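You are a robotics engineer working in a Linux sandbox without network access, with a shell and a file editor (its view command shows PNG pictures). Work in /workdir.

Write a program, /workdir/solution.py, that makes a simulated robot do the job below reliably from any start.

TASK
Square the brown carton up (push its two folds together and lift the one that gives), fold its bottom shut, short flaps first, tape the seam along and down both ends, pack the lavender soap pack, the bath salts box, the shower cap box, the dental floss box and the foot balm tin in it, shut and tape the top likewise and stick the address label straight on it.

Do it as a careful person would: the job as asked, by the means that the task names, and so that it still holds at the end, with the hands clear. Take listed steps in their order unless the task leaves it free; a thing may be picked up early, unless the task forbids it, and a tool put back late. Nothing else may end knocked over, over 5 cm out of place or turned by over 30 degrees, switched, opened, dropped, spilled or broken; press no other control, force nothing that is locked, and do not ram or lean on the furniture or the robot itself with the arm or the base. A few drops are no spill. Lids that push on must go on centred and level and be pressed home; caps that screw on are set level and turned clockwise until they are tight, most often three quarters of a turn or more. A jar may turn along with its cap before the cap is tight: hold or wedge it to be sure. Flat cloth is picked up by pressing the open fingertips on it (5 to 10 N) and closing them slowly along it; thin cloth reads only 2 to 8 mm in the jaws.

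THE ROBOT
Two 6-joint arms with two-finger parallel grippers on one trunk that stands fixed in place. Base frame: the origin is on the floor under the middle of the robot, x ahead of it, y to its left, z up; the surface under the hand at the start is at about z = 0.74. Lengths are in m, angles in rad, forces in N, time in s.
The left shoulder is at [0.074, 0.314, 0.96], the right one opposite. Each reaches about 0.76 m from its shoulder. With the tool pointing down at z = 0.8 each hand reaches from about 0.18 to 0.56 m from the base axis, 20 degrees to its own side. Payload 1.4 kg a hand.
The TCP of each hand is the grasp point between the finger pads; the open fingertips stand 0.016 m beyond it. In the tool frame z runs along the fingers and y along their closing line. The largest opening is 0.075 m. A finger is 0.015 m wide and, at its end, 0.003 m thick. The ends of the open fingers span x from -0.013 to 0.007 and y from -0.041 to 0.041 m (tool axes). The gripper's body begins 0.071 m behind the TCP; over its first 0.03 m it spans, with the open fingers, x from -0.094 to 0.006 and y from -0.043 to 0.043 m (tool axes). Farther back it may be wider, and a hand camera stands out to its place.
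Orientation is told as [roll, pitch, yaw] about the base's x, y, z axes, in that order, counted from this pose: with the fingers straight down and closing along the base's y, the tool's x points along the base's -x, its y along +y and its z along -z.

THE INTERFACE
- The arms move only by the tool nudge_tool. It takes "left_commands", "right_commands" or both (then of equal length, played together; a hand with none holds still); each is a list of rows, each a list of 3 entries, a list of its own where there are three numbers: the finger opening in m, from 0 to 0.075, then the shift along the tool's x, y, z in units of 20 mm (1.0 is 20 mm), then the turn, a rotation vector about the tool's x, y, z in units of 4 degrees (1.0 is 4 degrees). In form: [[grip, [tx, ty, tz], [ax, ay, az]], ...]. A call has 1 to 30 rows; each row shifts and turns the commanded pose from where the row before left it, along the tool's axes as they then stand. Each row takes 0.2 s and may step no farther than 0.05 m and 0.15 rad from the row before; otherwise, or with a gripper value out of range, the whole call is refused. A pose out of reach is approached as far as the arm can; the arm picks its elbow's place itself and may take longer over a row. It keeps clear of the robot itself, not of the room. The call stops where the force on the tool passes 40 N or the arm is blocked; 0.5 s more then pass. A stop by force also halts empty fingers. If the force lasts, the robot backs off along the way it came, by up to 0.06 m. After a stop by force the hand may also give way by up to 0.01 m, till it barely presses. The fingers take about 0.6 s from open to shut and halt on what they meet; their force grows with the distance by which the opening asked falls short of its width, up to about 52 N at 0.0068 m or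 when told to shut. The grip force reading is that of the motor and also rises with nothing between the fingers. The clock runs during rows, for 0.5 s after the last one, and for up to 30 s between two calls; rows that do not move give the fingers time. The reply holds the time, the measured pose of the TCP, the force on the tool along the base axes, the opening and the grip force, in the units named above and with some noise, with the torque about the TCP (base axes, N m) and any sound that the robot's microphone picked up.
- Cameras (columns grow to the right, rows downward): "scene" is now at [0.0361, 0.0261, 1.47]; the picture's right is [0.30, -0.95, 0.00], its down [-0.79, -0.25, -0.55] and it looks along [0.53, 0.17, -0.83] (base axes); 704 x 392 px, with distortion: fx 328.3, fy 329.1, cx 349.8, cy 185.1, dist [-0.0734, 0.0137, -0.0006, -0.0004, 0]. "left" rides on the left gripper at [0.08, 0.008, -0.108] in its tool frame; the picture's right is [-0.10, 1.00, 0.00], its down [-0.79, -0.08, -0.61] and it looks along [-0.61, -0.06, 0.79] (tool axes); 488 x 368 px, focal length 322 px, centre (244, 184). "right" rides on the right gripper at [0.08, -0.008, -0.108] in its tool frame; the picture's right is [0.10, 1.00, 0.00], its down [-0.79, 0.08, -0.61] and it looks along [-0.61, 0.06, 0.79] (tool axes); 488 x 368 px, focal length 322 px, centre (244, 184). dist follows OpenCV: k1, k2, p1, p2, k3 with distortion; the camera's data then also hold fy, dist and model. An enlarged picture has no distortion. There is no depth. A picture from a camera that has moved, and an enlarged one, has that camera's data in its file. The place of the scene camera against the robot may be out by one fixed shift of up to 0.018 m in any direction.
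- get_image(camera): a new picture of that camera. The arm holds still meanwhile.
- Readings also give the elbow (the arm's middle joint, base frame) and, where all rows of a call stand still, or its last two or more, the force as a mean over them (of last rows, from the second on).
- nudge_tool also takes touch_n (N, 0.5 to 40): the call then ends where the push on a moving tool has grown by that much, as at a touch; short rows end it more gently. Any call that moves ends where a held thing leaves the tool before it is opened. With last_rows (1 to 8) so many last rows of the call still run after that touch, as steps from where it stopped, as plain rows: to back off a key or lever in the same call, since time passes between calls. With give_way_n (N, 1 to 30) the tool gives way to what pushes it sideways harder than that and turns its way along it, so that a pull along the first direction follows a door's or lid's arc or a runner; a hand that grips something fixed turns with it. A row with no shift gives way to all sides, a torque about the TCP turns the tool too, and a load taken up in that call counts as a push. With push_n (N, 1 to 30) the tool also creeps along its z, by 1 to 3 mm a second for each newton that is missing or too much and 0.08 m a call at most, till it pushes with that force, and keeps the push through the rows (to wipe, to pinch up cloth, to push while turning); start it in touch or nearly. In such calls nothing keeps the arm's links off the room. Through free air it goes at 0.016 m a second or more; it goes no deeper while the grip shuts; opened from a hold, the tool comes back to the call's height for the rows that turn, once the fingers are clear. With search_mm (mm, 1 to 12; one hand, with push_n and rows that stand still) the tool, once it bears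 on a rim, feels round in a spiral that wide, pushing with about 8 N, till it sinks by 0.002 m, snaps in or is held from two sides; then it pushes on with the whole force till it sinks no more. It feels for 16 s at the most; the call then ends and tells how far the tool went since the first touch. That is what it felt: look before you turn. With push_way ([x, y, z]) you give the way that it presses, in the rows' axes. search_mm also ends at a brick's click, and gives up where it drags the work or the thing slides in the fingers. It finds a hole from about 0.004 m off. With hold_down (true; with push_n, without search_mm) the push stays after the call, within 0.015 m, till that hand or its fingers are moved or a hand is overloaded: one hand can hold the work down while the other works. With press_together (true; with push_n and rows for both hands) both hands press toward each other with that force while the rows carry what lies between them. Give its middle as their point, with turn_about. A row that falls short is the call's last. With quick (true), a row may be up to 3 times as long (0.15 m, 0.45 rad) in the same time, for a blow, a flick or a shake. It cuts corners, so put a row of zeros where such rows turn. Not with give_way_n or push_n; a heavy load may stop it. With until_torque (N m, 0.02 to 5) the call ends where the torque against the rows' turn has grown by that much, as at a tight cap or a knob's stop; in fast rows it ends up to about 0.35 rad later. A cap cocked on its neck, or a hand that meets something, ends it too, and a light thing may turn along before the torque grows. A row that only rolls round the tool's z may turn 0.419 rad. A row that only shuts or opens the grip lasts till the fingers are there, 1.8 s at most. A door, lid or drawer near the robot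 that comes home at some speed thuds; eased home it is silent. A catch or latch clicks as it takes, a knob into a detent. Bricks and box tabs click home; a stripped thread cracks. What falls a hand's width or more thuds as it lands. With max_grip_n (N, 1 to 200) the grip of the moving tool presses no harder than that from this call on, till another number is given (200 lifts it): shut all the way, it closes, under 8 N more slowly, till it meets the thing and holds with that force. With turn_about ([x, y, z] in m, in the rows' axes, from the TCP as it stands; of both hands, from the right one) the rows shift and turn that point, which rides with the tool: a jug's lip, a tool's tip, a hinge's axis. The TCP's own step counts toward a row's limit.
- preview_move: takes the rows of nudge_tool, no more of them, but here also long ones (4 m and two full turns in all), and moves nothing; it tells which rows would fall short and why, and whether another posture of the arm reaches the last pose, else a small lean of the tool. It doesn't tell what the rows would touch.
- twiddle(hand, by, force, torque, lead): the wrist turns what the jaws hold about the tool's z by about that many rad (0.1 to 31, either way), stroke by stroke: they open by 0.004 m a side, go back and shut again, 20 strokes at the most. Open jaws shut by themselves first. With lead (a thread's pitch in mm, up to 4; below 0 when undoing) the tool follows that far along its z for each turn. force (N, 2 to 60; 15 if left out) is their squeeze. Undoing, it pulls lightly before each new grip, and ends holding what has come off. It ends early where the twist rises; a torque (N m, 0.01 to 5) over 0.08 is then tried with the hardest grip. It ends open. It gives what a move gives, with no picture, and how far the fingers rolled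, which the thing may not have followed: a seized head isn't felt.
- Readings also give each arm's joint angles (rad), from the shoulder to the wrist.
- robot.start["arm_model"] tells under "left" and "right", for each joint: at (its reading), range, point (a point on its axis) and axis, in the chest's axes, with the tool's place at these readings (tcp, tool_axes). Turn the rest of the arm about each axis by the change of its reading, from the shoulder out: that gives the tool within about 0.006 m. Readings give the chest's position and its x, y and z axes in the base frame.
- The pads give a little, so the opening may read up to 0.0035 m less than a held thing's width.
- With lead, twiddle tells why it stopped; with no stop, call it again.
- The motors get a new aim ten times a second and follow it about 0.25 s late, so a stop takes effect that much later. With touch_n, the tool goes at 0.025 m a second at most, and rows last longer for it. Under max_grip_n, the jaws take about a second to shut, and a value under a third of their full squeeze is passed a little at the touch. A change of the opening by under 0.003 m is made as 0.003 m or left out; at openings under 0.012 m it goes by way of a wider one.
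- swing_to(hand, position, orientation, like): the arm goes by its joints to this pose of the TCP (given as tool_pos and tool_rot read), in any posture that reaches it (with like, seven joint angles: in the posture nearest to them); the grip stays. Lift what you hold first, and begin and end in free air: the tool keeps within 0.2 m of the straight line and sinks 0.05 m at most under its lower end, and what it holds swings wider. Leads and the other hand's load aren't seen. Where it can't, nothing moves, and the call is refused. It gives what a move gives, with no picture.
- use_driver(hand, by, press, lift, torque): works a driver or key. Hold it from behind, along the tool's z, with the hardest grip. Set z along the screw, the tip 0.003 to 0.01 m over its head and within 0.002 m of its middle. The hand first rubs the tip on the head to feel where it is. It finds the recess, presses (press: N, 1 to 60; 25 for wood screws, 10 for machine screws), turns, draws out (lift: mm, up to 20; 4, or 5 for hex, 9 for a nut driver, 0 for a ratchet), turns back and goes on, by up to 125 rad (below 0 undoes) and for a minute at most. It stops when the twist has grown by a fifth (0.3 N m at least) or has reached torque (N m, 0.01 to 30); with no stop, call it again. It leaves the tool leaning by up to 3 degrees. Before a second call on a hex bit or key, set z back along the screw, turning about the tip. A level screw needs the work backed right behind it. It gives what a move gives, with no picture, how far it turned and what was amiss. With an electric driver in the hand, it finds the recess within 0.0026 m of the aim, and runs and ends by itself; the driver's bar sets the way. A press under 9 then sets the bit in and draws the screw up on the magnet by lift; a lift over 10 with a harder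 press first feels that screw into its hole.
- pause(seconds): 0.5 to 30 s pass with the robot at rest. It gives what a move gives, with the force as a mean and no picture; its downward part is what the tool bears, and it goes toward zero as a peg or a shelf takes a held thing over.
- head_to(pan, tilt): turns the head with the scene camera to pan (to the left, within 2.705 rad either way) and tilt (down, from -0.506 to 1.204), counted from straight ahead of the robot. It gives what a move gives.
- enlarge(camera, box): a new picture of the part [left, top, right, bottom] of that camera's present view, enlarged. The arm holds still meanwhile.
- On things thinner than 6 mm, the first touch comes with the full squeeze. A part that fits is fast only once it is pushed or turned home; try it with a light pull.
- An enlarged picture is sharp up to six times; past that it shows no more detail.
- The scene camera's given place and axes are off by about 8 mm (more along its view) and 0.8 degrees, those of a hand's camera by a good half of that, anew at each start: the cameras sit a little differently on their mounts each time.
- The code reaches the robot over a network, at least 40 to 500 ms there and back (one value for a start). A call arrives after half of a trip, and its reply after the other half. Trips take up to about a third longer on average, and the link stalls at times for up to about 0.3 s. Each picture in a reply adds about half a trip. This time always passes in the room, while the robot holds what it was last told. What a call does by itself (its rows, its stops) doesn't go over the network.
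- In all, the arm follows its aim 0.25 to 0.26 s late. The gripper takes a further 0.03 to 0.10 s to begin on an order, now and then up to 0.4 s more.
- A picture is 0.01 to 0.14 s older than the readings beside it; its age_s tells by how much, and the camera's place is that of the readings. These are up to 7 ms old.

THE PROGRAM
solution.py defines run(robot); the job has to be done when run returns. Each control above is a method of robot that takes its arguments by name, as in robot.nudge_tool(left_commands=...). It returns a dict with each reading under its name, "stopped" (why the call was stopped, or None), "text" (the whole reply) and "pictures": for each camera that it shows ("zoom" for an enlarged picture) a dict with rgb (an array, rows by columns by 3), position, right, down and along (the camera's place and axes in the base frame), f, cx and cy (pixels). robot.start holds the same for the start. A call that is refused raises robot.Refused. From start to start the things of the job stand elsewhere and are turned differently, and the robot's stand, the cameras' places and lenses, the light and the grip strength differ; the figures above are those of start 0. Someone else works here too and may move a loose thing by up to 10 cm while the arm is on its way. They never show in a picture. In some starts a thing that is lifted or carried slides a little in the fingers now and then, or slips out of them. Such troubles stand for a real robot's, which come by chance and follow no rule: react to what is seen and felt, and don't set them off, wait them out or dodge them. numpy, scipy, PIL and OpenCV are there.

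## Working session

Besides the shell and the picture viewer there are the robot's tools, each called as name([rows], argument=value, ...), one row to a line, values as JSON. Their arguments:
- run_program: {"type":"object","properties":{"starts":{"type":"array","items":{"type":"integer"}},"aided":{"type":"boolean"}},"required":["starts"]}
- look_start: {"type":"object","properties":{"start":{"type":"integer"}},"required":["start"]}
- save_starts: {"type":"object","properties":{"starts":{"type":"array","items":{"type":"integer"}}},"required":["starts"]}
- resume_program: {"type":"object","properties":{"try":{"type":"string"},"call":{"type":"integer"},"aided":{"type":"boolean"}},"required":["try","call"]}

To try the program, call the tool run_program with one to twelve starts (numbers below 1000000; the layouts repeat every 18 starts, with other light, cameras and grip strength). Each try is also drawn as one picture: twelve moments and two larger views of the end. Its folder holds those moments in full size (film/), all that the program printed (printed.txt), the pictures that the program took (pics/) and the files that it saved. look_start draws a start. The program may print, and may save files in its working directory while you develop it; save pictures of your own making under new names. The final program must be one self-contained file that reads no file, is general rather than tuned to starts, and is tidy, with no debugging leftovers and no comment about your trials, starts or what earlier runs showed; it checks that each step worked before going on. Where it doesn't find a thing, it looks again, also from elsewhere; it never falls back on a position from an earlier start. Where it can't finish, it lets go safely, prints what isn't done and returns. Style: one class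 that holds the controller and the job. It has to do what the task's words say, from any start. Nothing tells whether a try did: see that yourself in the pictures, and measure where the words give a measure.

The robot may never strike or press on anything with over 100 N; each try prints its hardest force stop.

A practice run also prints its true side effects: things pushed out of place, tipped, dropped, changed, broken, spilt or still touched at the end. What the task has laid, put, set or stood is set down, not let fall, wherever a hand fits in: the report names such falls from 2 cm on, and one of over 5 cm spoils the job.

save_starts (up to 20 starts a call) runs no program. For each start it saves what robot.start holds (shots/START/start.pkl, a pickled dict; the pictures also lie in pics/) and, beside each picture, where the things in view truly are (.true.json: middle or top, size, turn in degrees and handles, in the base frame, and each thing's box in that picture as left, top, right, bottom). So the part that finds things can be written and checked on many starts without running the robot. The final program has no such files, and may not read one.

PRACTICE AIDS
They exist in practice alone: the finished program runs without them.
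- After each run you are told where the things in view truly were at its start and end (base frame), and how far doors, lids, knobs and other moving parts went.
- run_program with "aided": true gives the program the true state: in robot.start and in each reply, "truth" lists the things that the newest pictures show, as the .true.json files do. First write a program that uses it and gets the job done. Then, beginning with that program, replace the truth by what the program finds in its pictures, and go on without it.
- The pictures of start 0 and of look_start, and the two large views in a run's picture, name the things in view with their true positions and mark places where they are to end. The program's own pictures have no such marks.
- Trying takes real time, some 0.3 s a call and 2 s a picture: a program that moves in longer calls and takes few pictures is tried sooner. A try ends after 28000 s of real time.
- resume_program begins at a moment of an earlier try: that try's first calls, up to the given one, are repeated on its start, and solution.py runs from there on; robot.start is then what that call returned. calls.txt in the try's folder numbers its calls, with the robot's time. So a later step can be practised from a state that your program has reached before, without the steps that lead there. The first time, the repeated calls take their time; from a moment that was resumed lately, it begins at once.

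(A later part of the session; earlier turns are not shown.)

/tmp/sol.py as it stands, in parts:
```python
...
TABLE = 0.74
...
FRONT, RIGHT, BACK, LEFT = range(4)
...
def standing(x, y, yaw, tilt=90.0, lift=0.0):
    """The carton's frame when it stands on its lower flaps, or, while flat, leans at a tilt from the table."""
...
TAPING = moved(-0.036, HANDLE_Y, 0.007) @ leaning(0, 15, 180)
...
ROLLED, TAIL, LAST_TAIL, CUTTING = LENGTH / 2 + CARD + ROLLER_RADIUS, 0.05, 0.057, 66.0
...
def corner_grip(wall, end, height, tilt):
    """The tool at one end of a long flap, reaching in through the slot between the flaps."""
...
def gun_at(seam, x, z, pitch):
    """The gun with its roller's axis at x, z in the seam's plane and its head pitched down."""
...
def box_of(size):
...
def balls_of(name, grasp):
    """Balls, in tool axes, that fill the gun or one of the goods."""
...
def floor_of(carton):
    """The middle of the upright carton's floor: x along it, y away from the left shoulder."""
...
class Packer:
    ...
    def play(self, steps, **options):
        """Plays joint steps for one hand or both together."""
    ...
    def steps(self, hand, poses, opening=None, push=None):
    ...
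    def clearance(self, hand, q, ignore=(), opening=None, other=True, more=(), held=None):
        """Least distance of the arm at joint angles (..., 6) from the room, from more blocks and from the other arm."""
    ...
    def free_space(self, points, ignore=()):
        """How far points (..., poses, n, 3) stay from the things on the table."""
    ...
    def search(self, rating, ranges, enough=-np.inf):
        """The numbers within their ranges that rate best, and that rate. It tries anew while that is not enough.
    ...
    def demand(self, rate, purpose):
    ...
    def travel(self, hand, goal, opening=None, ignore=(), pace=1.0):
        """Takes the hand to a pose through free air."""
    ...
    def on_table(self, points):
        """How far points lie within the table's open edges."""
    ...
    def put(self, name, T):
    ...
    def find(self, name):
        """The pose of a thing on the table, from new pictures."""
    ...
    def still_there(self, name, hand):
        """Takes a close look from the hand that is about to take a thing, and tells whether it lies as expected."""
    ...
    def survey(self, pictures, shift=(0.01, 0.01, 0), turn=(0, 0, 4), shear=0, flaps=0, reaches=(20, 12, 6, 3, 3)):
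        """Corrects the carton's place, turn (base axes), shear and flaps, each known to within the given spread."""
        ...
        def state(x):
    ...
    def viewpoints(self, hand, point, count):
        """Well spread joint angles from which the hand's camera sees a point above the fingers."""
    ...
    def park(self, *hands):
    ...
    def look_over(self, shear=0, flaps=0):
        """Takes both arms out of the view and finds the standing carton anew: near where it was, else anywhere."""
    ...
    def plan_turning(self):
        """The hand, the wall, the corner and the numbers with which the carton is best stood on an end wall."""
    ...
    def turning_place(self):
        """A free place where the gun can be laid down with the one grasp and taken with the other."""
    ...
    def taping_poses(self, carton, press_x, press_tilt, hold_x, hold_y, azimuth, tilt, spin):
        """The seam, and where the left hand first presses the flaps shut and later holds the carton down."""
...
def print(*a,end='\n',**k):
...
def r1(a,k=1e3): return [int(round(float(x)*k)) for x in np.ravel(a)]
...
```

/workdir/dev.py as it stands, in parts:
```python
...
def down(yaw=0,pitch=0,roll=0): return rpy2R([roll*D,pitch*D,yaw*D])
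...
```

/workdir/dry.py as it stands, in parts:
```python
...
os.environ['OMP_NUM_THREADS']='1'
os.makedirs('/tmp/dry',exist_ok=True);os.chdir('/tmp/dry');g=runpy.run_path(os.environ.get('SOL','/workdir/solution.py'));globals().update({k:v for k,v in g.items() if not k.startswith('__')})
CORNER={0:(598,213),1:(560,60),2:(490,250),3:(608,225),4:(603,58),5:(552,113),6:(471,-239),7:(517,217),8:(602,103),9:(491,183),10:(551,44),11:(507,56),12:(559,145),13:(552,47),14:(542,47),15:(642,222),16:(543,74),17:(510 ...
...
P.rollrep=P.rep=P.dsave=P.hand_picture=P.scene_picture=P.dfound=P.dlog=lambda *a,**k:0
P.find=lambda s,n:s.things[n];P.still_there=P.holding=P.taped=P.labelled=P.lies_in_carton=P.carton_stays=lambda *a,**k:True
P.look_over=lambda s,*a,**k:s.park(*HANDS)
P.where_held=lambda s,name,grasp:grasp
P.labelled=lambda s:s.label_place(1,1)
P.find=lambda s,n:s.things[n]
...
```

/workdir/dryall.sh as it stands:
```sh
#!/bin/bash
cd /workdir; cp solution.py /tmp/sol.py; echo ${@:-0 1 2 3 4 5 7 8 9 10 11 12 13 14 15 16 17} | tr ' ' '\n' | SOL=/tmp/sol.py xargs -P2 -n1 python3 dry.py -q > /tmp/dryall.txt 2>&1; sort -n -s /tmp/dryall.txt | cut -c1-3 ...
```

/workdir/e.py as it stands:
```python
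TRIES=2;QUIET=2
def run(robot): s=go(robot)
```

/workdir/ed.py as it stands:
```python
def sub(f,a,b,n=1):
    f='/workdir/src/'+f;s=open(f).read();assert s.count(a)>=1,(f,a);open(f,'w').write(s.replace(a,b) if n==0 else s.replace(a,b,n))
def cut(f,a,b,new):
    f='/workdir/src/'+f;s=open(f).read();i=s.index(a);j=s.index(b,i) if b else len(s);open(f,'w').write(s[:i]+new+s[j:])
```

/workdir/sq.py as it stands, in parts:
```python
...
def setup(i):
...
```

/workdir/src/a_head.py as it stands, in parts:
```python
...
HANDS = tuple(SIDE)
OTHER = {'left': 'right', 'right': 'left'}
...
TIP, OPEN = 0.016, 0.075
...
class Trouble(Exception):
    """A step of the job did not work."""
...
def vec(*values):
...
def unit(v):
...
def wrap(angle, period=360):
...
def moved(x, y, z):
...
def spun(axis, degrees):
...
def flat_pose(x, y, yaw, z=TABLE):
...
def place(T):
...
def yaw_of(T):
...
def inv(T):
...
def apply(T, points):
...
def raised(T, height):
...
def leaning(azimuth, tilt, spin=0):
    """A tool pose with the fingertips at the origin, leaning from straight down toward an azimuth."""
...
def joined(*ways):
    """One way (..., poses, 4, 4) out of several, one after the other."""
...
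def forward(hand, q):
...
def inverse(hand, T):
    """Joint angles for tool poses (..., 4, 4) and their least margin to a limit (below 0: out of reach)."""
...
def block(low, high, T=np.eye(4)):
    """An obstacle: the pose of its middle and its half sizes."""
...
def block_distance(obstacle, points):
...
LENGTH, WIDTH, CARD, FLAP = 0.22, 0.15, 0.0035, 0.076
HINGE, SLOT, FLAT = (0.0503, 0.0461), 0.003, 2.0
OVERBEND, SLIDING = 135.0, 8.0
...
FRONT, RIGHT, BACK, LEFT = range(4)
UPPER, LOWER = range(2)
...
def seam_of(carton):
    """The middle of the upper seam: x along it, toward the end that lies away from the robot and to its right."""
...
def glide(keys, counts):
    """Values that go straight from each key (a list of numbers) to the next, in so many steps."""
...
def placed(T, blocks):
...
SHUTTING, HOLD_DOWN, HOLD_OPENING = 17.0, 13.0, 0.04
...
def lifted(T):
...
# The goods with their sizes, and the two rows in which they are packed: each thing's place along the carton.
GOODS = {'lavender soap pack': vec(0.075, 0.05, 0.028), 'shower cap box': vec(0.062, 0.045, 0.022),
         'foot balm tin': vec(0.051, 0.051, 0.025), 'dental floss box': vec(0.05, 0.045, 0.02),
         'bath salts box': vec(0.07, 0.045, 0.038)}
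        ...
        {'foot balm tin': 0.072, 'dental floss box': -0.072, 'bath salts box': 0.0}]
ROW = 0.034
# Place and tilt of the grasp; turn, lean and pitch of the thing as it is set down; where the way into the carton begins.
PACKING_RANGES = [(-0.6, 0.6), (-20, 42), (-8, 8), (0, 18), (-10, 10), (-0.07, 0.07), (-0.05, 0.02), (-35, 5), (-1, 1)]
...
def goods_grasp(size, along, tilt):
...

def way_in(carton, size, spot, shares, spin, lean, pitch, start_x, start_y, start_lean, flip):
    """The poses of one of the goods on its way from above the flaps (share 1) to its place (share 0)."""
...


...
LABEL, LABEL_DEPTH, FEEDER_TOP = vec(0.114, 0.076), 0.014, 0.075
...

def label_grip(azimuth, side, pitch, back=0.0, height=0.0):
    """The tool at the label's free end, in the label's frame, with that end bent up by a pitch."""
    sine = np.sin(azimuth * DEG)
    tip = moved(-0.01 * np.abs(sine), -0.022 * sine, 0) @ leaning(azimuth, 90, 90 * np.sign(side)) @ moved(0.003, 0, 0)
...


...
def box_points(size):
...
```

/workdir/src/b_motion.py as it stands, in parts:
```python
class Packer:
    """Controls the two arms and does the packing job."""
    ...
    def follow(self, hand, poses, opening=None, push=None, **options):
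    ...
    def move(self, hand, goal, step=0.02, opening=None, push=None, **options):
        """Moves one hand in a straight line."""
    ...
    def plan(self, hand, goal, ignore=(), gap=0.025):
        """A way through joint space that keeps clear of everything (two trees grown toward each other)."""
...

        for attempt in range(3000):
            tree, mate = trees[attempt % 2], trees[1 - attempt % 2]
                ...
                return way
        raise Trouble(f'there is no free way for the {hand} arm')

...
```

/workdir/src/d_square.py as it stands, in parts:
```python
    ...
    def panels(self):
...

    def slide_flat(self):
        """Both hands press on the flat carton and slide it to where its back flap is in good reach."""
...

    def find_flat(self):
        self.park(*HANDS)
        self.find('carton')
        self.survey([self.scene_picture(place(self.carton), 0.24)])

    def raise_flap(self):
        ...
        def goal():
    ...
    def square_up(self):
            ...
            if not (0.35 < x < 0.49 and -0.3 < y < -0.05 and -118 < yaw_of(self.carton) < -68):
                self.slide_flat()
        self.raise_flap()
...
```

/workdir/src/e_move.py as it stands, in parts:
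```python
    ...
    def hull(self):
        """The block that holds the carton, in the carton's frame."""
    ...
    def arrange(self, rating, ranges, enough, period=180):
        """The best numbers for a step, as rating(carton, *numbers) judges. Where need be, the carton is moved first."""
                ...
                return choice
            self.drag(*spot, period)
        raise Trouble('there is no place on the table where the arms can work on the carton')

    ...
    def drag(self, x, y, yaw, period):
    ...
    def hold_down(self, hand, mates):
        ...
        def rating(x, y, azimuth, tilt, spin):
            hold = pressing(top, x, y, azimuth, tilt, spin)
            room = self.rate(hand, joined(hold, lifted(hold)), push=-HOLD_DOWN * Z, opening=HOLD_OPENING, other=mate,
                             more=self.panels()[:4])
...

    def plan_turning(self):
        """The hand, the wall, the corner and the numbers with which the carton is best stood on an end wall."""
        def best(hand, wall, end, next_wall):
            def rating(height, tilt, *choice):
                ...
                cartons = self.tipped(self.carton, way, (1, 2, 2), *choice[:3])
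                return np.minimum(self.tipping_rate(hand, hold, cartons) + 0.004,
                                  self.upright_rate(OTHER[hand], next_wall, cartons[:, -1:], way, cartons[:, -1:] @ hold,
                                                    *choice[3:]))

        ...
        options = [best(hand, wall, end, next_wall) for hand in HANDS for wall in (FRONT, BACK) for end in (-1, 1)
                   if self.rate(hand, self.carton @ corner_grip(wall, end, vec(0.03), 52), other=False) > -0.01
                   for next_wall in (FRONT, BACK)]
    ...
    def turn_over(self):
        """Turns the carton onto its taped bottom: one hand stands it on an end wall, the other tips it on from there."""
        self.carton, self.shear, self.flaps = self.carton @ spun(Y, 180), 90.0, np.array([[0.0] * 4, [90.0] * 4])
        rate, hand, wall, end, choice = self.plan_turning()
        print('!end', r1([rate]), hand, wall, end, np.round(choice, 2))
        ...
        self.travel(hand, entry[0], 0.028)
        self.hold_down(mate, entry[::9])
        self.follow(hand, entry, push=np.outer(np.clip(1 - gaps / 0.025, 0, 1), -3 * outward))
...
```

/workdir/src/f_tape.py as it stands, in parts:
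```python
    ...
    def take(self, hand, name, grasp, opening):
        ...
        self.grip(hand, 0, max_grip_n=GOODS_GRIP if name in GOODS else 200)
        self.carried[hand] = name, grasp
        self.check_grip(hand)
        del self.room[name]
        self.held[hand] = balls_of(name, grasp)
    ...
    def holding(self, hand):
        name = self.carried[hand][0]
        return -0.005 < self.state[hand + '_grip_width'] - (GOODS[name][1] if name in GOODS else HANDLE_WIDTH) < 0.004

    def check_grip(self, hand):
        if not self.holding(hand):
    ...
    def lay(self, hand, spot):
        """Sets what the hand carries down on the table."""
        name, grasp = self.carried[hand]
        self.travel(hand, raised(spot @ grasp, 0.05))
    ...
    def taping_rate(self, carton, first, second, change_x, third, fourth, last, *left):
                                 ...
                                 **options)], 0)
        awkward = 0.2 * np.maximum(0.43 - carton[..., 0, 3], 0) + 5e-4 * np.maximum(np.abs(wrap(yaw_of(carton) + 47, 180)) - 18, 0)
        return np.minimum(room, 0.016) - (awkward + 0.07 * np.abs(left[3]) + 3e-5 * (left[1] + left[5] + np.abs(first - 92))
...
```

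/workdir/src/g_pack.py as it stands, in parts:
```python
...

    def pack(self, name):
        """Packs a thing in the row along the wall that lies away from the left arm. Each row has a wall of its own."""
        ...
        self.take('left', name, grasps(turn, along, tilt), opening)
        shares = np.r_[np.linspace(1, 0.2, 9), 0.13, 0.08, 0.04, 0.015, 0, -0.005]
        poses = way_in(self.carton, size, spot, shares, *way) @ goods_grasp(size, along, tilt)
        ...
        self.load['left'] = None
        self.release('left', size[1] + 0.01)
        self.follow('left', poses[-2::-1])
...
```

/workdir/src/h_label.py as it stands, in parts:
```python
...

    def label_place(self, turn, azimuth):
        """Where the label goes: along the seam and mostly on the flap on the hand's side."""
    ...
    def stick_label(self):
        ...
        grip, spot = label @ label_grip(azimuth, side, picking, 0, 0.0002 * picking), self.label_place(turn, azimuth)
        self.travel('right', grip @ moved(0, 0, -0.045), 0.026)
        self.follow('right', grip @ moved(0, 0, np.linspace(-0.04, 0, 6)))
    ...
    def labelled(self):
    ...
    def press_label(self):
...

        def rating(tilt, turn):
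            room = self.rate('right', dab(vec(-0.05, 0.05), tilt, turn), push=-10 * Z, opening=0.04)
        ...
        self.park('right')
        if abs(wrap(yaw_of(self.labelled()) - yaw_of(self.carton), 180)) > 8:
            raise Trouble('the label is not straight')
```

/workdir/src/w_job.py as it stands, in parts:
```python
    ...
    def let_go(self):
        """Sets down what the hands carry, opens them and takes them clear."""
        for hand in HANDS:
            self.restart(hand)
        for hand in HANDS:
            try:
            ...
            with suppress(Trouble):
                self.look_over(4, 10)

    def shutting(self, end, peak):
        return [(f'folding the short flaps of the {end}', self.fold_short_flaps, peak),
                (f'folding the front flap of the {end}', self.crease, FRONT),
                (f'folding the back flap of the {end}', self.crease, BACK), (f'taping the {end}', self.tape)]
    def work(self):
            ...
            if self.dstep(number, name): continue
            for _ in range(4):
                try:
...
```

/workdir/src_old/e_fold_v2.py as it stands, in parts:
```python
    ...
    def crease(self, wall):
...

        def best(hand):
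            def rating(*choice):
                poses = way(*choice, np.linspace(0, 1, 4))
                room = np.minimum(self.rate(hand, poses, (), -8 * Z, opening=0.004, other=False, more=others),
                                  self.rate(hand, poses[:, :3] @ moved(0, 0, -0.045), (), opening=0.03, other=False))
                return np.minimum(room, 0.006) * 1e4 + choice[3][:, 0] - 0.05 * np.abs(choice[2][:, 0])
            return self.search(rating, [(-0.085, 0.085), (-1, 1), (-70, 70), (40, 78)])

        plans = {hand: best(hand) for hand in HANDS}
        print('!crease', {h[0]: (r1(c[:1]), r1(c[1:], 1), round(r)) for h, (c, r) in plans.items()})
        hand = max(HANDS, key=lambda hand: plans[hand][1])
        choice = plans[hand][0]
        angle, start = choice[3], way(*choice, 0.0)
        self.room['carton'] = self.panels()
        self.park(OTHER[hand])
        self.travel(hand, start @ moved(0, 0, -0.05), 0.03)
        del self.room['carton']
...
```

```bash
cd /workdir && cat > /tmp/p.py <<'E'
import sys;sys.path.insert(0,'/workdir')
from ed import *
# packing order and re-grasp
cut('a_head.py',"GOODS = {","ROW = 0.034","""GOODS = {'lavender soap pack': vec(0.075, 0.05, 0.028), 'bath salts box': vec(0.07, 0.045, 0.038),
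         'shower cap box': vec(0.062, 0.045, 0.022), 'dental floss box': vec(0.05, 0.045, 0.02),
         'foot balm tin': vec(0.051, 0.051, 0.025)}
ROWS = [{'lavender soap pack': 0.048, 'bath salts box': -0.05},
        {'shower cap box': 0.066, 'dental floss box': -0.072, 'foot balm tin': -0.006}]
""")
sub('a_head.py',"def way_in(","""def turned_grasp(name, turn, along, tilt, step=180):
    \"\"\"A grasp on one of the goods, turned about it in steps, or freely on the round tin.\"\"\"
    return spun(Z, turn if name == 'foot balm tin' else step * np.round(turn / step)) @ goods_grasp(GOODS[name], along, tilt)


def way_in(""")
cut('g_pack.py',"    def pack(self, name):","        shares = np.r_[np.linspace(1, 0.2, 9)",'''    def picking_rate(self, name, thing, grasp, opening):
        return self.rate('left', raised(thing @ grasp, vec(0, 0.04, 0.08)), ('table', name), opening=opening, other=False,
                         more=self.panels()[:8])

    def shift(self, name):
        """Takes one of the goods in whatever way there is room for, and sets it down where there is more."""
        size, thing = GOODS[name], self.things[name]
        step, carton = 90 if size[0] < 0.065 else 180, placed(self.carton, [self.hull()])[0]

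        def rating(turn, askew, tilt, x, y, yaw):
            spot, grasp = flat_pose(x, y, yaw), spun(Z, askew) @ turned_grasp(name, turn, 0, tilt, step)
            points = apply(spot, box_points(size))
            there = np.min([self.picking_rate(name, spot, grasp, OPEN),
                            self.picking_rate(name, spot, turned_grasp(name, 0, 0, 25), OPEN),
                            self.free_space(points, (name,)) - 0.01, block_distance(carton, points).min((-1, -2)) - 0.02,
                            self.on_table(points).min((-1, -2)) - 0.01], 0)
            return (np.minimum(self.picking_rate(name, thing, grasp, OPEN), there).clip(None, 0.015) + 0.2 * there.clip(None, 0.03)
                    - (3e-4 * np.abs(askew) + 2e-5 * np.abs(tilt))[:, 0])

        (turn, askew, tilt, *spot), rate = self.search(
            rating, [(-180, 180), (-15, 15), (-30, 62), (0.25, 0.55), (0, 0.6), (-180, 180)], 0.015)
        print('!shift', name, r1([turn, askew, tilt], 1), np.round(spot, 2), r1([rate]))
        self.demand(rate, f'take the {name}')
        self.take('left', name, spun(Z, askew) @ turned_grasp(name, turn, 0, tilt, step), OPEN)
        self.lay('left', flat_pose(*spot))
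        self.park('left')

    def pack(self, name):
        """Packs a thing in the row along the wall that lies away from the left arm. Each row has a wall of its own."""
        row = next(row for row in ROWS if name in row)
        side = next((np.sign(T[1, 3]) * (1 if other in row else -1) for other, (T, _) in self.packed.items()), None)
        self.arrange(lambda carton, spare: self.packing_rate(carton + 0 * spare[..., None, None], side), [(0, 1)], 0.004,
                     360 if side else 180)
        size, spot, opening = GOODS[name], row[name], min(GOODS[name][1] + 0.024, OPEN)

        def rating(turn, along, tilt, *way):
            picking = self.picking_rate(name, self.things[name], turned_grasp(name, turn, along, tilt), opening)
            stowing = self.stowing_rate(self.carton, size, spot, along, tilt, *way)
            return np.minimum(stowing, picking) + 0.05 * np.minimum(picking, 0.025)

        for attempt in range(3):
            self.find(name)
            (turn, along, tilt, *way), rate = self.search(rating, [(-180, 180)] + PACKING_RANGES, 0.006)
            print('!pack', name, np.round([turn, along, tilt, *way], 2), r1([rate]))
            if rate > 0.005 - 0.004 * attempt or attempt == 2:
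                break
            self.shift(name)
        self.demand(rate, f'pack the {name}')
        self.take('left', name, turned_grasp(name, turn, along, tilt), opening)
''')
sub('g_pack.py',"self.release('left', size[1] + 0.01)","self.release('left', min(self.state['left_grip_width'] + 0.011, OPEN))")
# grip check by width
cut('f_tape.py',"        self.carried[hand] = name, grasp","        del self.room[name]","""        self.carried[hand] = name, grasp, max(self.state[hand + '_grip_width'], 0.019)
        self.check_grip(hand)
""")
cut('f_tape.py',"        name = self.carried[hand][0]\n","    def check_grip","""        name, _, width = self.carried[hand]
        return width - (0.012 if name in GOODS else 0.002) < self.state[hand + '_grip_width'] < (0.072 if name in GOODS else 0.026)

""")
sub('f_tape.py',"name, grasp = self.carried[hand]","name, grasp, _ = self.carried[hand]")
# hold-down pairs and entry
sub('e_move.py',"room = self.rate(hand, joined(hold, lifted(hold)), push=-HOLD_DOWN * Z","room = self.rate(hand, joined(hold, hold, lifted(hold)), push=-HOLD_DOWN * Z")
sub('e_move.py',"self.hold_down(mate, entry[::9])","self.hold_down(mate, entry[[0, -1, -1]])")
sub('e_move.py',"""                return np.minimum(self.tipping_rate(hand, hold, cartons) + 0.004,
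                                  self.upright_rate(OTHER[hand], next_wall, cartons[:, -1:], way, cartons[:, -1:] @ hold,
                                                    *choice[3:]))""","""                entry = self.carton @ moved(0.045 * way, 0, 0) @ hold
                return np.min([self.tipping_rate(hand, hold, cartons) + 0.004, self.rate(hand, entry, other=False),
                               self.upright_rate(OTHER[hand], next_wall, cartons[:, -1:], way, cartons[:, -1:] @ hold,
                                                 *choice[3:])], 0)""")
# general slide
cut('d_square.py',"    def slide_flat(self):","    def find_flat",'''    def slide(self, goal, period, top, reach):
        """Both hands press on the carton's top, within a reach of its middle, and slide it as near as can be to a goal."""
        start, (middle, half) = (*self.carton[:2, 3], yaw_of(self.carton)), self.hull()
        foot = inv(flat_pose(*start))
        walls = placed(foot, self.panels()[:4])

        def ways(counts, x, y, turn, bow_x, bow_y, *presses):
            keys = [start, start, ((start[0] + x) / 2 + bow_x, (start[1] + y) / 2 + bow_y, start[2] + turn / 2),
                    (x, y, start[2] + turn)]
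            feet = flat_pose(*glide(keys, counts))
            return feet, {hand: feet @ moved(along, across, top) @ leaning(*lean)
                          for hand, (along, across, *lean) in zip(HANDS, (presses[:5], presses[5:]))}

        def rating(x, y, turn, *choice):
            feet, poses = ways((1, 2, 2), x, y, turn, *choice)
            options = dict(push=-SLIDING * Z, opening=0, more=placed(feet, walls[:4 * (top > 0.05)]))
            room = np.min([self.rate('left', poses['left'], other=inverse('right', poses['right'])[0], **options),
                           self.rate('right', poses['right'], other=False, **options),
                           self.berth(feet[:, 1:] @ foot @ self.carton @ middle, half) + 0.01], 0)
            miss = (np.hypot(x - goal[0], y - goal[1]) + 0.002 * np.abs(wrap(start[2] + turn - goal[2], period))
                    + 0.2 * np.hypot(*choice[:2]))
            narrow = np.maximum(1.4 * reach[0] - np.abs(choice[2] - choice[7]), 0)
            return np.minimum(room, 0.012) - (0.05 * miss + 0.05 * narrow + 2e-5 * (choice[5] + choice[10]))[:, 0]

        press = [(-reach[0], reach[0]), (-reach[1], reach[1]), (-180, 180), (0, 35), (-180, 180)]
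        near = vec(*goal[:2], wrap(goal[2] - start[2], period), 0, 0)[:, None] + np.outer((0.08, 0.1, 25, 0.08, 0.08), (-1, 1))
        choice, rate = self.search(rating, list(near) + press * 2, 0.005)
        print('!slide', np.round(choice, 2), r1([rate]))
        self.demand(rate + 0.01, 'slide the carton')
        feet, poses = ways((1, 9, 9), *choice)
        for hand in HANDS:
            self.travel(hand, raised(poses[hand][0], 0.04), 0)
        self.play({hand: self.steps(hand, raised(poses[hand][0], vec(0.025, 0.012, 0.004, 0))) for hand in HANDS})
        pushes = {hand: SLIDING * (0.3 * unit(np.diff(place(way), axis=0, prepend=place(way[:1]) + Z)) - Z)
                  for hand, way in poses.items()}
        self.play({hand: self.steps(hand, joined(way, way[-1], way[-1]), push=np.r_[pushes[hand], [-SLIDING * Z] * 2])
                   for hand, way in poses.items()})
        self.play({hand: self.steps(hand, raised(poses[hand][-1], vec(0, 0.015, 0.04))) for hand in HANDS})
        self.carton = feet[-1] @ foot @ self.carton

''')
sub('d_square.py',"""        self.park(*HANDS)
        self.find('carton')
        self.survey([self""","""        self.park(*HANDS)
        self.things['carton'] = self.carton
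        self.find('carton')
        self.survey([self""")
sub('d_square.py',"                self.slide_flat()","                self.slide((0.45, -0.1, -90), 360, 0.007, (0.16, 0.04))\n                self.find_flat()")
sub('e_move.py',"""            self.drag(*spot, period)
""","""            if self.flaps[UPPER, FRONT] < 90:
                self.drag(*spot, period)
            else:
                self.slide(spot, period, 2 * HINGE[0] + CARD, (0.095, 0.055))
                self.look_over()
""")
cut('h_label.py',"    def label_place(","        self.travel('right', grip @ moved(0, 0, -0.045), 0.026)",'''    def labelling_rate(self, carton, azimuth, side, picking, laying, turn):
        box = [block((-0.114, -0.079, -0.1), (0.114, 0.079, 0), seam_of(carton))]
        grip = raised(self.things['label'], FEEDER_TOP) @ label_grip(azimuth, side, picking, 0, 0.0002 * picking)
        way = label_place(carton, turn, azimuth) @ label_grip(azimuth, side, laying, vec(-0.03, 0), vec(0.11, 0.01))
        options = dict(opening=0.026, other=False, more=box)
        room = np.min([self.rate('right', grip @ moved(0, 0, vec(0, -0.02, -0.045)), ('label',), **options),
                       self.rate('right', grip, **options) + 0.004,
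                       self.rate('right', joined(way, way[:, 1:] @ moved(0, 0, -0.044)), opening=0.008, other=False, more=box)], 0)
        return np.minimum(room, 0.012) - (2e-5 * np.abs(azimuth) + 1e-4 * (picking + laying - 30))[:, 0]

    def stick_label(self):
        """Peels the label off its feeder by the free end, lays it on the carton from the far end on, and presses it."""
        self.find('label')
        azimuth, side, picking, laying, turn = self.arrange(self.labelling_rate, LABELLING_RANGES, 0.004)
        self.travel('right', forward('right', self.viewpoints('right', place(self.things['label']) + FEEDER_TOP * Z, 1)[0]))
        if not self.still_there('label', 'right'):
            raise Trouble('the label feeder has been moved')
        label, spot = raised(self.things['label'], FEEDER_TOP), label_place(self.carton, turn, azimuth)
        grip = label @ label_grip(azimuth, side, picking, 0, 0.0002 * picking)
''')
sub('a_head.py',"\n\ndef label_grip(",'''# The hand's azimuth and side, the label's pitch as it is taken and as it is laid, and its turn on the carton.
LABELLING_RANGES = [(-80, 80), (-1, 1), (3, 30), (15, 50), (-1, 1)]


def label_place(carton, turn, azimuth):
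    """Where the label goes: along the seam and mostly on the flap on the hand's side."""
    return seam_of(carton) @ spun(Z, 180 * (turn > 0)) @ moved(0, -0.028 * np.sign(azimuth), 0)


def label_grip(''')
sub('w_job.py',"""        for hand in HANDS:
            try:
                if self.carried[hand] and""","""        taken = [carried[0] for carried in self.carried.values() if carried]
        for hand in HANDS:
            try:
                if self.carried[hand] and""")
sub('w_job.py',"""                self.look_over(4, 10)
""","""                self.look_over(4, 10)
        for name in taken:
            with suppress(Trouble):
                self.find(name)
""")
sub('w_job.py',"for _ in range(4):","for _ in range(5):")
E
python3 /tmp/p.py && sed -i 's/P.labelled=lambda s:s.label_place(1,1)/P.labelled=lambda s:label_place(s.carton,1,1)/; s/^P.find=lambda s,n:s.things\[n\]$/P.find=lambda s,n:s.things[n]\nP.find_flat=lambda s:s.park(*HANDS)/' dry.py && sed -i 's/TRIES=2/TRIES=3/' e.py && ./mk.sh e.py && timeout 570 ./dryall.sh 2 11 3 9 5 15 17 7
```

```text
2 calls 181 cpu 58 drags 3 gaps 4 ? step 7 there is no room to turn the carton over turn_over:1734 demand:788 ? step 7 there is no room to turn the carton over turn_over:1734 demand:788 ? step 7 there is no room to turn the carton over turn_over:1734 demand:788 
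3 calls 440 cpu 96 drags 8 gaps 7 ? step 17 the left hand cannot reach that far stick_label:2072 arrange:1582 slide:1254 travel:843 ? step 18 the right hand cannot reach that far press_label:2130 travel:843 ? step 18 the right hand cannot reach that far press_label:2130 travel:843 ? step 18 the right hand cannot reach that far p
5 calls 443 cpu 96 drags 8 gaps 0 
7 calls 462 cpu 88 drags 8 gaps 2 ? step 18 the right hand cannot reach that far press_label:2134 move:712 follow:705 steps:700 ? step 18 the right hand cannot reach that far press_label:2134 move:712 follow:705 steps:700 ? step 18 the right hand cannot reach that far press_label:2134 move:712 follow:705 steps:700 
9 calls 422 cpu 88 drags 6 gaps 8 ? step 18 the right hand cannot reach that far press_label:2130 travel:843 ? step 18 the right hand cannot reach that far press_label:2130 travel:843 ? step 18 the right hand cannot reach that far press_label:2130 travel:843 
11 calls 458 cpu 99 drags 9 gaps 3 ? step 17 the left hand cannot reach that far stick_label:2072 arrange:1582 slide:1254 travel:843 
15 calls 433 cpu 85 drags 7 gaps 0 
17 calls 472 cpu 110 drags 8 gaps 8 ? step 16 there is no free way for the right arm tape:1914 travel:848 plan:837 
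```

```bash
cd /workdir && for i in 3 7 11; do sed -n '/^# 17/,$p' /tmp/dry/$i.txt | grep -v '^$' | cut -c1-170|head -12; done; sed -n '/^# 6/,$p' /tmp/dry/2.txt | grep -v '^$' | cut -c1-170|head -12;  sed -n '/^# 16/,/^# 17/p' /tmp/dry/17.txt | grep -v '^$' | cut -c1-170|head -12; grep -h '!pack\|!shift' /tmp/dry/{3,5,7,9,11,15,17}.txt | sed 's/.*!//' | awk '{print $1,$2,$NF}' | tr '\n' ';'
```

```text
# 17 laying the label on t=0 cpu=90
!here [71.048  0.577 30.    50.    -0.664] [2]
!there [  0.47    0.104 -37.348  19.934   0.566   3.     27.213  -0.877] [11]
!slide [  0.47   0.1    0.7   -0.     0.    -0.09   0.05  49.19   0.42 -38.18   0.06  -0.05  81.08  15.86 -78.88] [12]
? step 17 the left hand cannot reach that far stick_label:2072 arrange:1582 slide:1254 travel:843
!cmdgap [514, 10, 145] let_go 2152
!cmdgap [512, 10, 143] let_go 2152
!here [71.035  0.134 30.    49.817 -0.996] [2]
!there [  0.459   0.119 -13.499   6.598   0.569   3.153  26.969  -0.15 ] [11]
!slide [  0.46   0.12  24.53  -0.     0.01  -0.08   0.02  -0.05   0.   100.83   0.09  -0.05  71.48  28.15  46.05] [11]
!here [ 5.736  0.623  3.    27.036 -0.32 ] [12]
# 18 pressing the label t=0 cpu=95
# 17 laying the label on t=0 cpu=85
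!here [35.812  0.905 29.842 16.111 -0.502] [-14]
!there [  0.412  -0.045 -84.866   3.813  -0.916  10.386  28.82    0.309] [10]
!slide [  0.41  -0.04 -34.7    0.     0.    -0.09   0.03   4.08  20.89  19.5    0.09  -0.02  67.36   1.31  -4.61] [11]
!here [ 2.175 -0.921 10.59  27.982  0.789] [11]
# 18 pressing the label t=0 cpu=87
!dab [2, -1] [15]
? step 18 the right hand cannot reach that far press_label:2134 move:712 follow:705 steps:700
!cmdgap [320, 10, 177] let_go 2152
!dab [2, 0] [15]
? step 18 the right hand cannot reach that far press_label:2134 move:712 follow:705 steps:700
!cmdgap [315, 10, 177] let_go 2152
# 17 laying the label on t=0 cpu=93
!here [52.755  0.608  3.    50.    -0.82 ] [-2]
!there [  0.416  -0.132 127.139  21.432   0.439  15.751  26.757  -0.648] [10]
!slide [   0.42   -0.13   -2.51   -0.     -0.01    0.1    -0.   -140.31   14.03   19.98   -0.07   -0.03  173.81    0.     86.67] [12]
? step 17 the left hand cannot reach that far stick_label:2072 arrange:1582 slide:1254 travel:843
!cmdgap [512, 10, 140] let_go 2152
!cmdgap [511, 10, 143] let_go 2152
!here [52.748  0.68   3.    49.928 -0.751] [-2]
!there [  0.458  -0.108 128.955  18.391   0.683  15.056  26.883  -0.546] [10]
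!slide [  0.46  -0.11  -0.54   0.    -0.     0.09  -0.01 153.11  15.68 -30.13  -0.09   0.01 -38.83   1.83 -39.51] [12]
!here [33.139  0.7   10.682 28.084 -0.605] [10]
# 18 pressing the label t=0 cpu=98
# 6 taping the bottom t=0 cpu=20
!here [101.049  85.446   0.036  27.995  38.     31.364  -0.08   23.549  -0.067  -0.05  128.606   1.518 160.482] [-56]
!there [  0.455  -0.038 143.758  97.301  79.098   0.038  84.957  37.975  38.     -0.059  48.137  -0.073   0.05  -69.269  46.804 125.23 ] [5]
!drag [74, 75, 20, -45] left 2 [-79, 426, -33, 458, -41] [0, 63, 46]
!here [ 96.162  90.823   0.02   85.796  36.279  38.     -0.046  47.137  -0.017   0.046 -60.278  53.692  78.853] [8]
~ [1, -1, -3, -6, -3, -1]~ [-1, -2, 0, -2, -6, 1]
# 7 turning the carton over t=0 cpu=38
!end [-12] right 2 1 [  0.02  46.     0.41  -0.15 -24.59   0.04   1.   -10.81   0.55   0.09 120.  ]
? step 7 there is no room to turn the carton over turn_over:1734 demand:788
!cmdgap [515, 10, 143] let_go 2152
!cmdgap [515, 10, 143] let_go 2152
!end [-1000] left 0 0 0
# 16 taping the top t=0 cpu=82
!here [ 91.601  91.178  -0.032  90.     38.     37.252  -0.051   0.154   0.011  -0.    -54.434   0.    106.501] [-334]
!there [  0.46   -0.041 153.649  88.783  70.572   0.04   83.679  35.384  38.     -0.073  27.353  -0.064   0.05  -41.44   55.     67.927] [1]
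!drag [39, -28, 15, 73] right 2 [80, 420, -8, 462, -47] [1, 65, -104]
!here [ 92.319  70.282  -0.025  88.506  32.849  38.     -0.077  45.031  -0.08    0.05  -52.326  54.614 142.746] [3]
? step 16 there is no free way for the right arm tape:1914 travel:848 plan:837
~ [-1, 0, 0, 0, 6, 1]!here [  86.265   88.334    0.03    90.      27.812   31.516   -0.045   29.622   -0.045    0.045  -97.252    0.711 -173.776] [-9]
!there [  0.456  -0.064 -35.42   90.91   92.001   0.012  75.819  31.899  30.88   -0.071  42.132  -0.062   0.046  -6.828   0.     94.981] [-9]
~ [-1, -1, -1, -7, -2, 0]!cmdgap [99, 216, 5] roll 1883
!cmdgap [109, 100, 5] roll 1883
!cmdgap [114, 69, -1] roll 1883
~ [-1, -1, -2, 2, 6, -1]
pack lavender [10];pack bath [11];pack shower [4];shift shower [21];pack shower [4];pack dental [3];shift dental [21];pack dental [3];pack foot [3];shift foot [20];pack foot [5];pack lavender [10];pack bath [11];pack shower [-13];shift shower [20];pack shower [4];pack dental [1];shift dental [20];pack dental [3];pack foot [5];shift foot [21];pack foot [5];pack lavender [10];pack bath [12];pack shower [4];shift shower [21];pack shower [4];pack dental [3];shift dental [21];pack dental [3];pack foot [5];shift foot [21];pack foot [5];pack lavender [10];pack bath [10];pack shower [3];shift shower [21];pack shower [4];pack dental [-11];shift dental [17];pack dental [2];pack foot [5];shift foot [21];pack foot [5];pack lavender [9];pack bath [11];pack shower [-7];shift shower [20];pack shower [4];pack dental [-1];shift dental [21];pack dental [3];pack foot [5];shift foot [21];pack foot [5];pack lavender [10];pack bath [12];pack shower [-6];shift shower [20];pack shower [4];pack dental [-54];shift dental [20];pack dental [3];pack foot [5];shift foot [21];pack foot [5];pack lavender [9];pack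 bath [11];pack shower [3];shift shower [20];pack shower [4];pack dental [-8];shift dental [21];pack dental [3];pack foot [5];shift foot [21];pack foot [5];
```

```bash
cd /workdir && cat > m5.py <<'E'
from plan import *
s=setup(17)
s.carton=flat_pose(.462,-.047,-26.4,TABLE+HINGE[0]+CARD/2);s.shear=90.;s.flaps=np.array([[90.]*4]*2)
for n in GOODS: del s.room[n]
s.put('gun',s.turning_place());print(s.things['gun'][:2,3],yaw_of(s.things['gun']))
c=np.array([92.319,70.282,-0.025,88.506,32.849,38.,-0.077,45.031,-0.08,0.05,-52.326,54.614,142.746])
seam,press,hold=s.taping_poses(s.carton,*c[6:]);del s.room['gun']
s.aim['left']=inverse('left',press)[0];s.held['right']=balls_of('gun',TAPING);s.opening['right']=0
s.room['carton']=s.panels()
for dz in(0,.03,.06,.09,.12,.16,.2):
    q,m=inverse('right',gun_at(seam,.15,-TAIL+dz,c[0])@TAPING);print(dz,r1([m]),{k:r1([s.clearance('right',q,set(s.room)-{k},other=False)])[0] for k in s.room},r1([s.clearance('right',q,set(s.room))]))
print(r1(q),r1(inverse('right',raised(s.things['gun']@TAPING,.08))[0]))
s=setup(2);s.carton=standing(.458,-.041,-38)@spun(Y,180);s.shear=90.;s.flaps=np.array([[0.]*4,[90.]*4]);s.put('gun',s.turning_place())
for hand in HANDS:
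  for wall in(FRONT,BACK):
    for end in(-1,1):
        hold=corner_grip(wall,end,vec(.03),52);way=end*(1-wall)
        print(hand,wall,end,r1([s.rate(hand,s.carton@hold,other=False),s.rate(hand,s.carton@moved(.045*way,0,0)@hold,other=False)]))
for c in((.458,-.041,-38),(.44,-.1,-40),(.43,-.15,-45),(.42,-.2,-50),(.42,-.05,-50)):
    s.carton=standing(*c)@spun(Y,180);r=s.plan_turning();print(c,r1([r[0]]),r[1:4],np.round(r[4],2))
E
python3 m5.py
```

```text
!park [   0.383   -0.607 -130.      -0.062   20.355] [60]
[ 0.3827 -0.6069] -130.0
0 [550] {'robot': 107, 'table': 40, 'furniture': 17, 'label': 25, 'carton': 23} [107]
0.03 [550] {'robot': 107, 'table': 70, 'furniture': 17, 'label': 36, 'carton': 23} [107]
0.06 [550] {'robot': 106, 'table': 100, 'furniture': 17, 'label': 48, 'carton': 26} [106]
0.09 [459] {'robot': 104, 'table': 104, 'furniture': 17, 'label': 71, 'carton': 44} [104]
0.12 [272] {'robot': 102, 'table': 102, 'furniture': 17, 'label': 96, 'carton': 68} [102]
0.16 [-282] {'robot': 93, 'table': 93, 'furniture': 21, 'label': 93, 'carton': 93} [93]
0.2 [-470] {'robot': 91, 'table': 91, 'furniture': 39, 'label': 91, 'carton': 91} [91]
[80, 909, 240, 909, 585, -374] [-472, 772, 1376, 1053, 1826, -1337]
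!park [ 0.341 -0.371 33.45  -0.06  19.927] [51]
left 0 -1 [-380, -437]
left 0 1 [-85, -81]
left 2 -1 [-96, -93]
left 2 1 [-374, -432]
right 0 -1 [-107, -142]
right 0 1 [-2, -14]
right 2 -1 [-41, -55]
right 2 1 [-204, -239]
(0.458, -0.041, -38) [-8] ('right', 0, 1) [  0.03  46.     0.4   -0.09 -75.14  -0.08  -1.   -55.33   0.39   0.06  -2.67]
(0.44, -0.1, -40) [6] ('right', 2, -1) [  0.03  49.06   0.33  -0.16 -23.48  -0.01   0.59 -10.64   0.4    0.02 117.71]
(0.43, -0.15, -45) [6] ('right', 2, -1) [  0.03  49.06   0.35  -0.12 -22.5    0.01   0.55 -12.37   0.36   0.05 117.16]
(0.42, -0.2, -50) [1] ('right', 2, -1) [  0.03  47.28   0.3    0.02  -9.57   0.02   0.41 -34.13   0.33   0.11 -80.99]
(0.42, -0.05, -50) [-15] ('right', 0, 1) [  0.02  46.     0.38   0.04 -32.6    0.01  -0.55 -15.82   0.42  -0.03 -44.21]
```

```bash
cd /workdir && cat > /tmp/p.py <<'E'
import sys;sys.path.insert(0,'/workdir')
from ed import *
sub('b_motion.py',"for attempt in range(3000):","for attempt in range(1500):")
sub('b_motion.py',"""        raise Trouble(f'there is no free way for the {hand} arm')""","""        if gap < 0.005:
            raise Trouble(f'there is no free way for the {hand} arm')
        return self.plan(hand, goal, ignore, gap / 2)""")
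sub('d_square.py',"""            feet, poses = ways((1, 2, 2), x, y, turn, *choice)
""","""            feet, poses = ways((2, 2, 2), x, y, turn, *choice)
            feet = joined(feet, feet[:, -1:])
            poses = {hand: raised(joined(way, way[:, -1:]), vec(0.04, 0, 0, 0, 0, 0, 0.04)) for hand, way in poses.items()}
""")
sub('d_square.py',"self.berth(feet[:, 1:] @ foot","self.berth(feet[:, 2:-1] @ foot")
sub('e_move.py',"    def plan_turning(self):",'''    def corner_rate(self, hand, carton, wall, end):
        """The room for a hand that comes to the end of a lower long flap. The carton's z points down."""
        return self.rate(hand, carton @ moved(end * (1 - wall) * vec(0, 0.045), 0, 0) @ corner_grip(wall, end, 0.03, 50), other=False)

    def plan_turning(self):''')
sub('e_move.py',"if self.rate(hand, self.carton @ corner_grip(wall, end, vec(0.03), 52), other=False) > -0.01","if self.corner_rate(hand, self.carton, wall, end) > -0.015")
sub('f_tape.py',"        awkward = 0.2 *","""        if not self.packed:
            corners = [self.corner_rate('right', carton @ spun(Y, 180), wall, end) for wall in (FRONT, BACK) for end in (-1, 1)]
            room = np.minimum(room, np.max(corners, 0) + 0.004)
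        awkward = 0.2 *""")
sub('e_move.py',"""        self.carton, self.shear, self.flaps = self.carton @ spun(Y, 180), 90.0, np.array([[0.0] * 4, [90.0] * 4])
""","""        if self.flaps[UPPER, FRONT] == 90:
            self.carton, self.shear, self.flaps = self.carton @ spun(Y, 180), 90.0, np.array([[0.0] * 4, [90.0] * 4])
""")
cut('h_label.py',"        def rating(tilt, turn):","        if abs(wrap(yaw_of(self.labelled())",'''        def best(hand):
            def rating(tilt, turn):
                poses = raised(dab(vec(-0.05, 0.05, -0.05, 0.05), tilt, turn), vec(0, 0, 0.03, 0.03))
                return np.minimum(self.rate(hand, poses, push=-10 * Z, opening=0.04), 0.015) - 1e-4 * np.abs(tilt[:, 0])

            return *self.search(rating, [(-35, 35), (-1, 1)]), hand

        choice, rate, hand = max(map(best, HANDS), key=lambda option: option[1])
        print('!dab', hand, r1(choice, 1), r1([rate]))
        self.travel(hand, raised(dab(0, *choice), 0.03), 0.04)
        for along in sorted(np.linspace(-0.05, 0.05, 9), key=abs):
            self.follow(hand, raised(dab(along, *choice), vec(0.014, 0.004, 0, 0, 0, 0, 0.014)),
                        push=np.outer(vec(0, 0, 0.5, 1, 1, 0, 0), -10 * Z))
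        self.move(hand, raised(dab(along, *choice), 0.03))
        self.park(hand)
''')
E
python3 /tmp/p.py; ./mk.sh e.py; cat > m6.py <<'E'
from plan import *
import s10
G=Packer.stowing_rate.__globals__
s=setup(0)
for n in GOODS: del s.room[n]
s.shear=90.;s.flaps=np.array([[0.]*4,[90.]*4])
for row in(.034,.037,.04):
  G['ROW']=row;s.packed={};out=[]
  for k,R in enumerate(ROWS):
    s.carton=flat_pose(.41,0,49+180*k,TABLE+HINGE[0]+CARD/2)
    for n,spot in R.items():
        c,r=s.search(lambda *c:s.stowing_rate(s.carton,GOODS[n],spot,*c),PACKING_RANGES,.006);out.append((n[:4],r1([r])[0],round(c[1]),round(c[3])))
        s.packed[n],=placed(inv(s.carton)@floor_of(s.carton)@moved(spot,row,0),[box_of(GOODS[n])])
  print(row,out)
E
python3 m6.py
```

```text
0.034 [('lave', 9, 39, 18), ('bath', 10, -12, 18), ('show', 3, 18, 14), ('dent', 1, 25, 17), ('foot', 4, 4, 13)]
0.037 [('lave', 9, 26, 18), ('bath', 10, -16, 18), ('show', 5, 20, 17), ('dent', 5, 41, 18), ('foot', 7, -3, 18)]
0.04 [('lave', 8, -13, 18), ('bath', 10, 36, 18), ('show', 6, 42, 18), ('dent', 5, 34, 18), ('foot', 5, -2, 18)]
```

```bash
cd /workdir && cat > /tmp/p.py <<'E'
import sys;sys.path.insert(0,'/workdir')
from ed import *
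sub('a_head.py',"ROW = 0.034","ROW = 0.037")
sub('g_pack.py',"np.minimum(stowing, picking) + 0.05","np.minimum(stowing, picking - 0.004) + 0.05")
sub('g_pack.py',"PACKING_RANGES, 0.006)","PACKING_RANGES, 0.005)")
sub('g_pack.py',"if rate > 0.005 - 0.004 * attempt","if rate > 0.003 - 0.004 * attempt")
E
python3 /tmp/p.py; ./mk.sh e.py; timeout 570 ./dryall.sh 2 11 3 9 17 7 12 13 14 16
```

```text
2 calls 442 cpu 78 drags 7 gaps 2 ? step 6 the left hand cannot reach that far tape:1918 travel:845 
3 calls 448 cpu 93 drags 8 gaps 3 ? step 6 the left hand cannot reach that far tape:1918 travel:845 ? step 6 the left hand cannot reach that far tape:1918 travel:845 
7 calls 434 cpu 107 drags 9 gaps 1 ? step 6 the left hand cannot reach that far tape:1918 travel:845 
9 calls 429 cpu 80 drags 7 gaps 5 
11 calls 450 cpu 92 drags 11 gaps 0 
12 calls 130 cpu 78 drags 4 gaps 2 ? step 6 the left hand cannot reach that far tape:1918 travel:845 ? step 6 the left hand cannot reach that far tape:1918 travel:845 ? step 6 the left hand cannot reach that far tape:1918 travel:845 
13 calls 439 cpu 105 drags 10 gaps 6 
14 calls 411 cpu 98 drags 9 gaps 0 
16 calls 407 cpu 97 drags 8 gaps 0 
17 calls 438 cpu 100 drags 9 gaps 10 
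```

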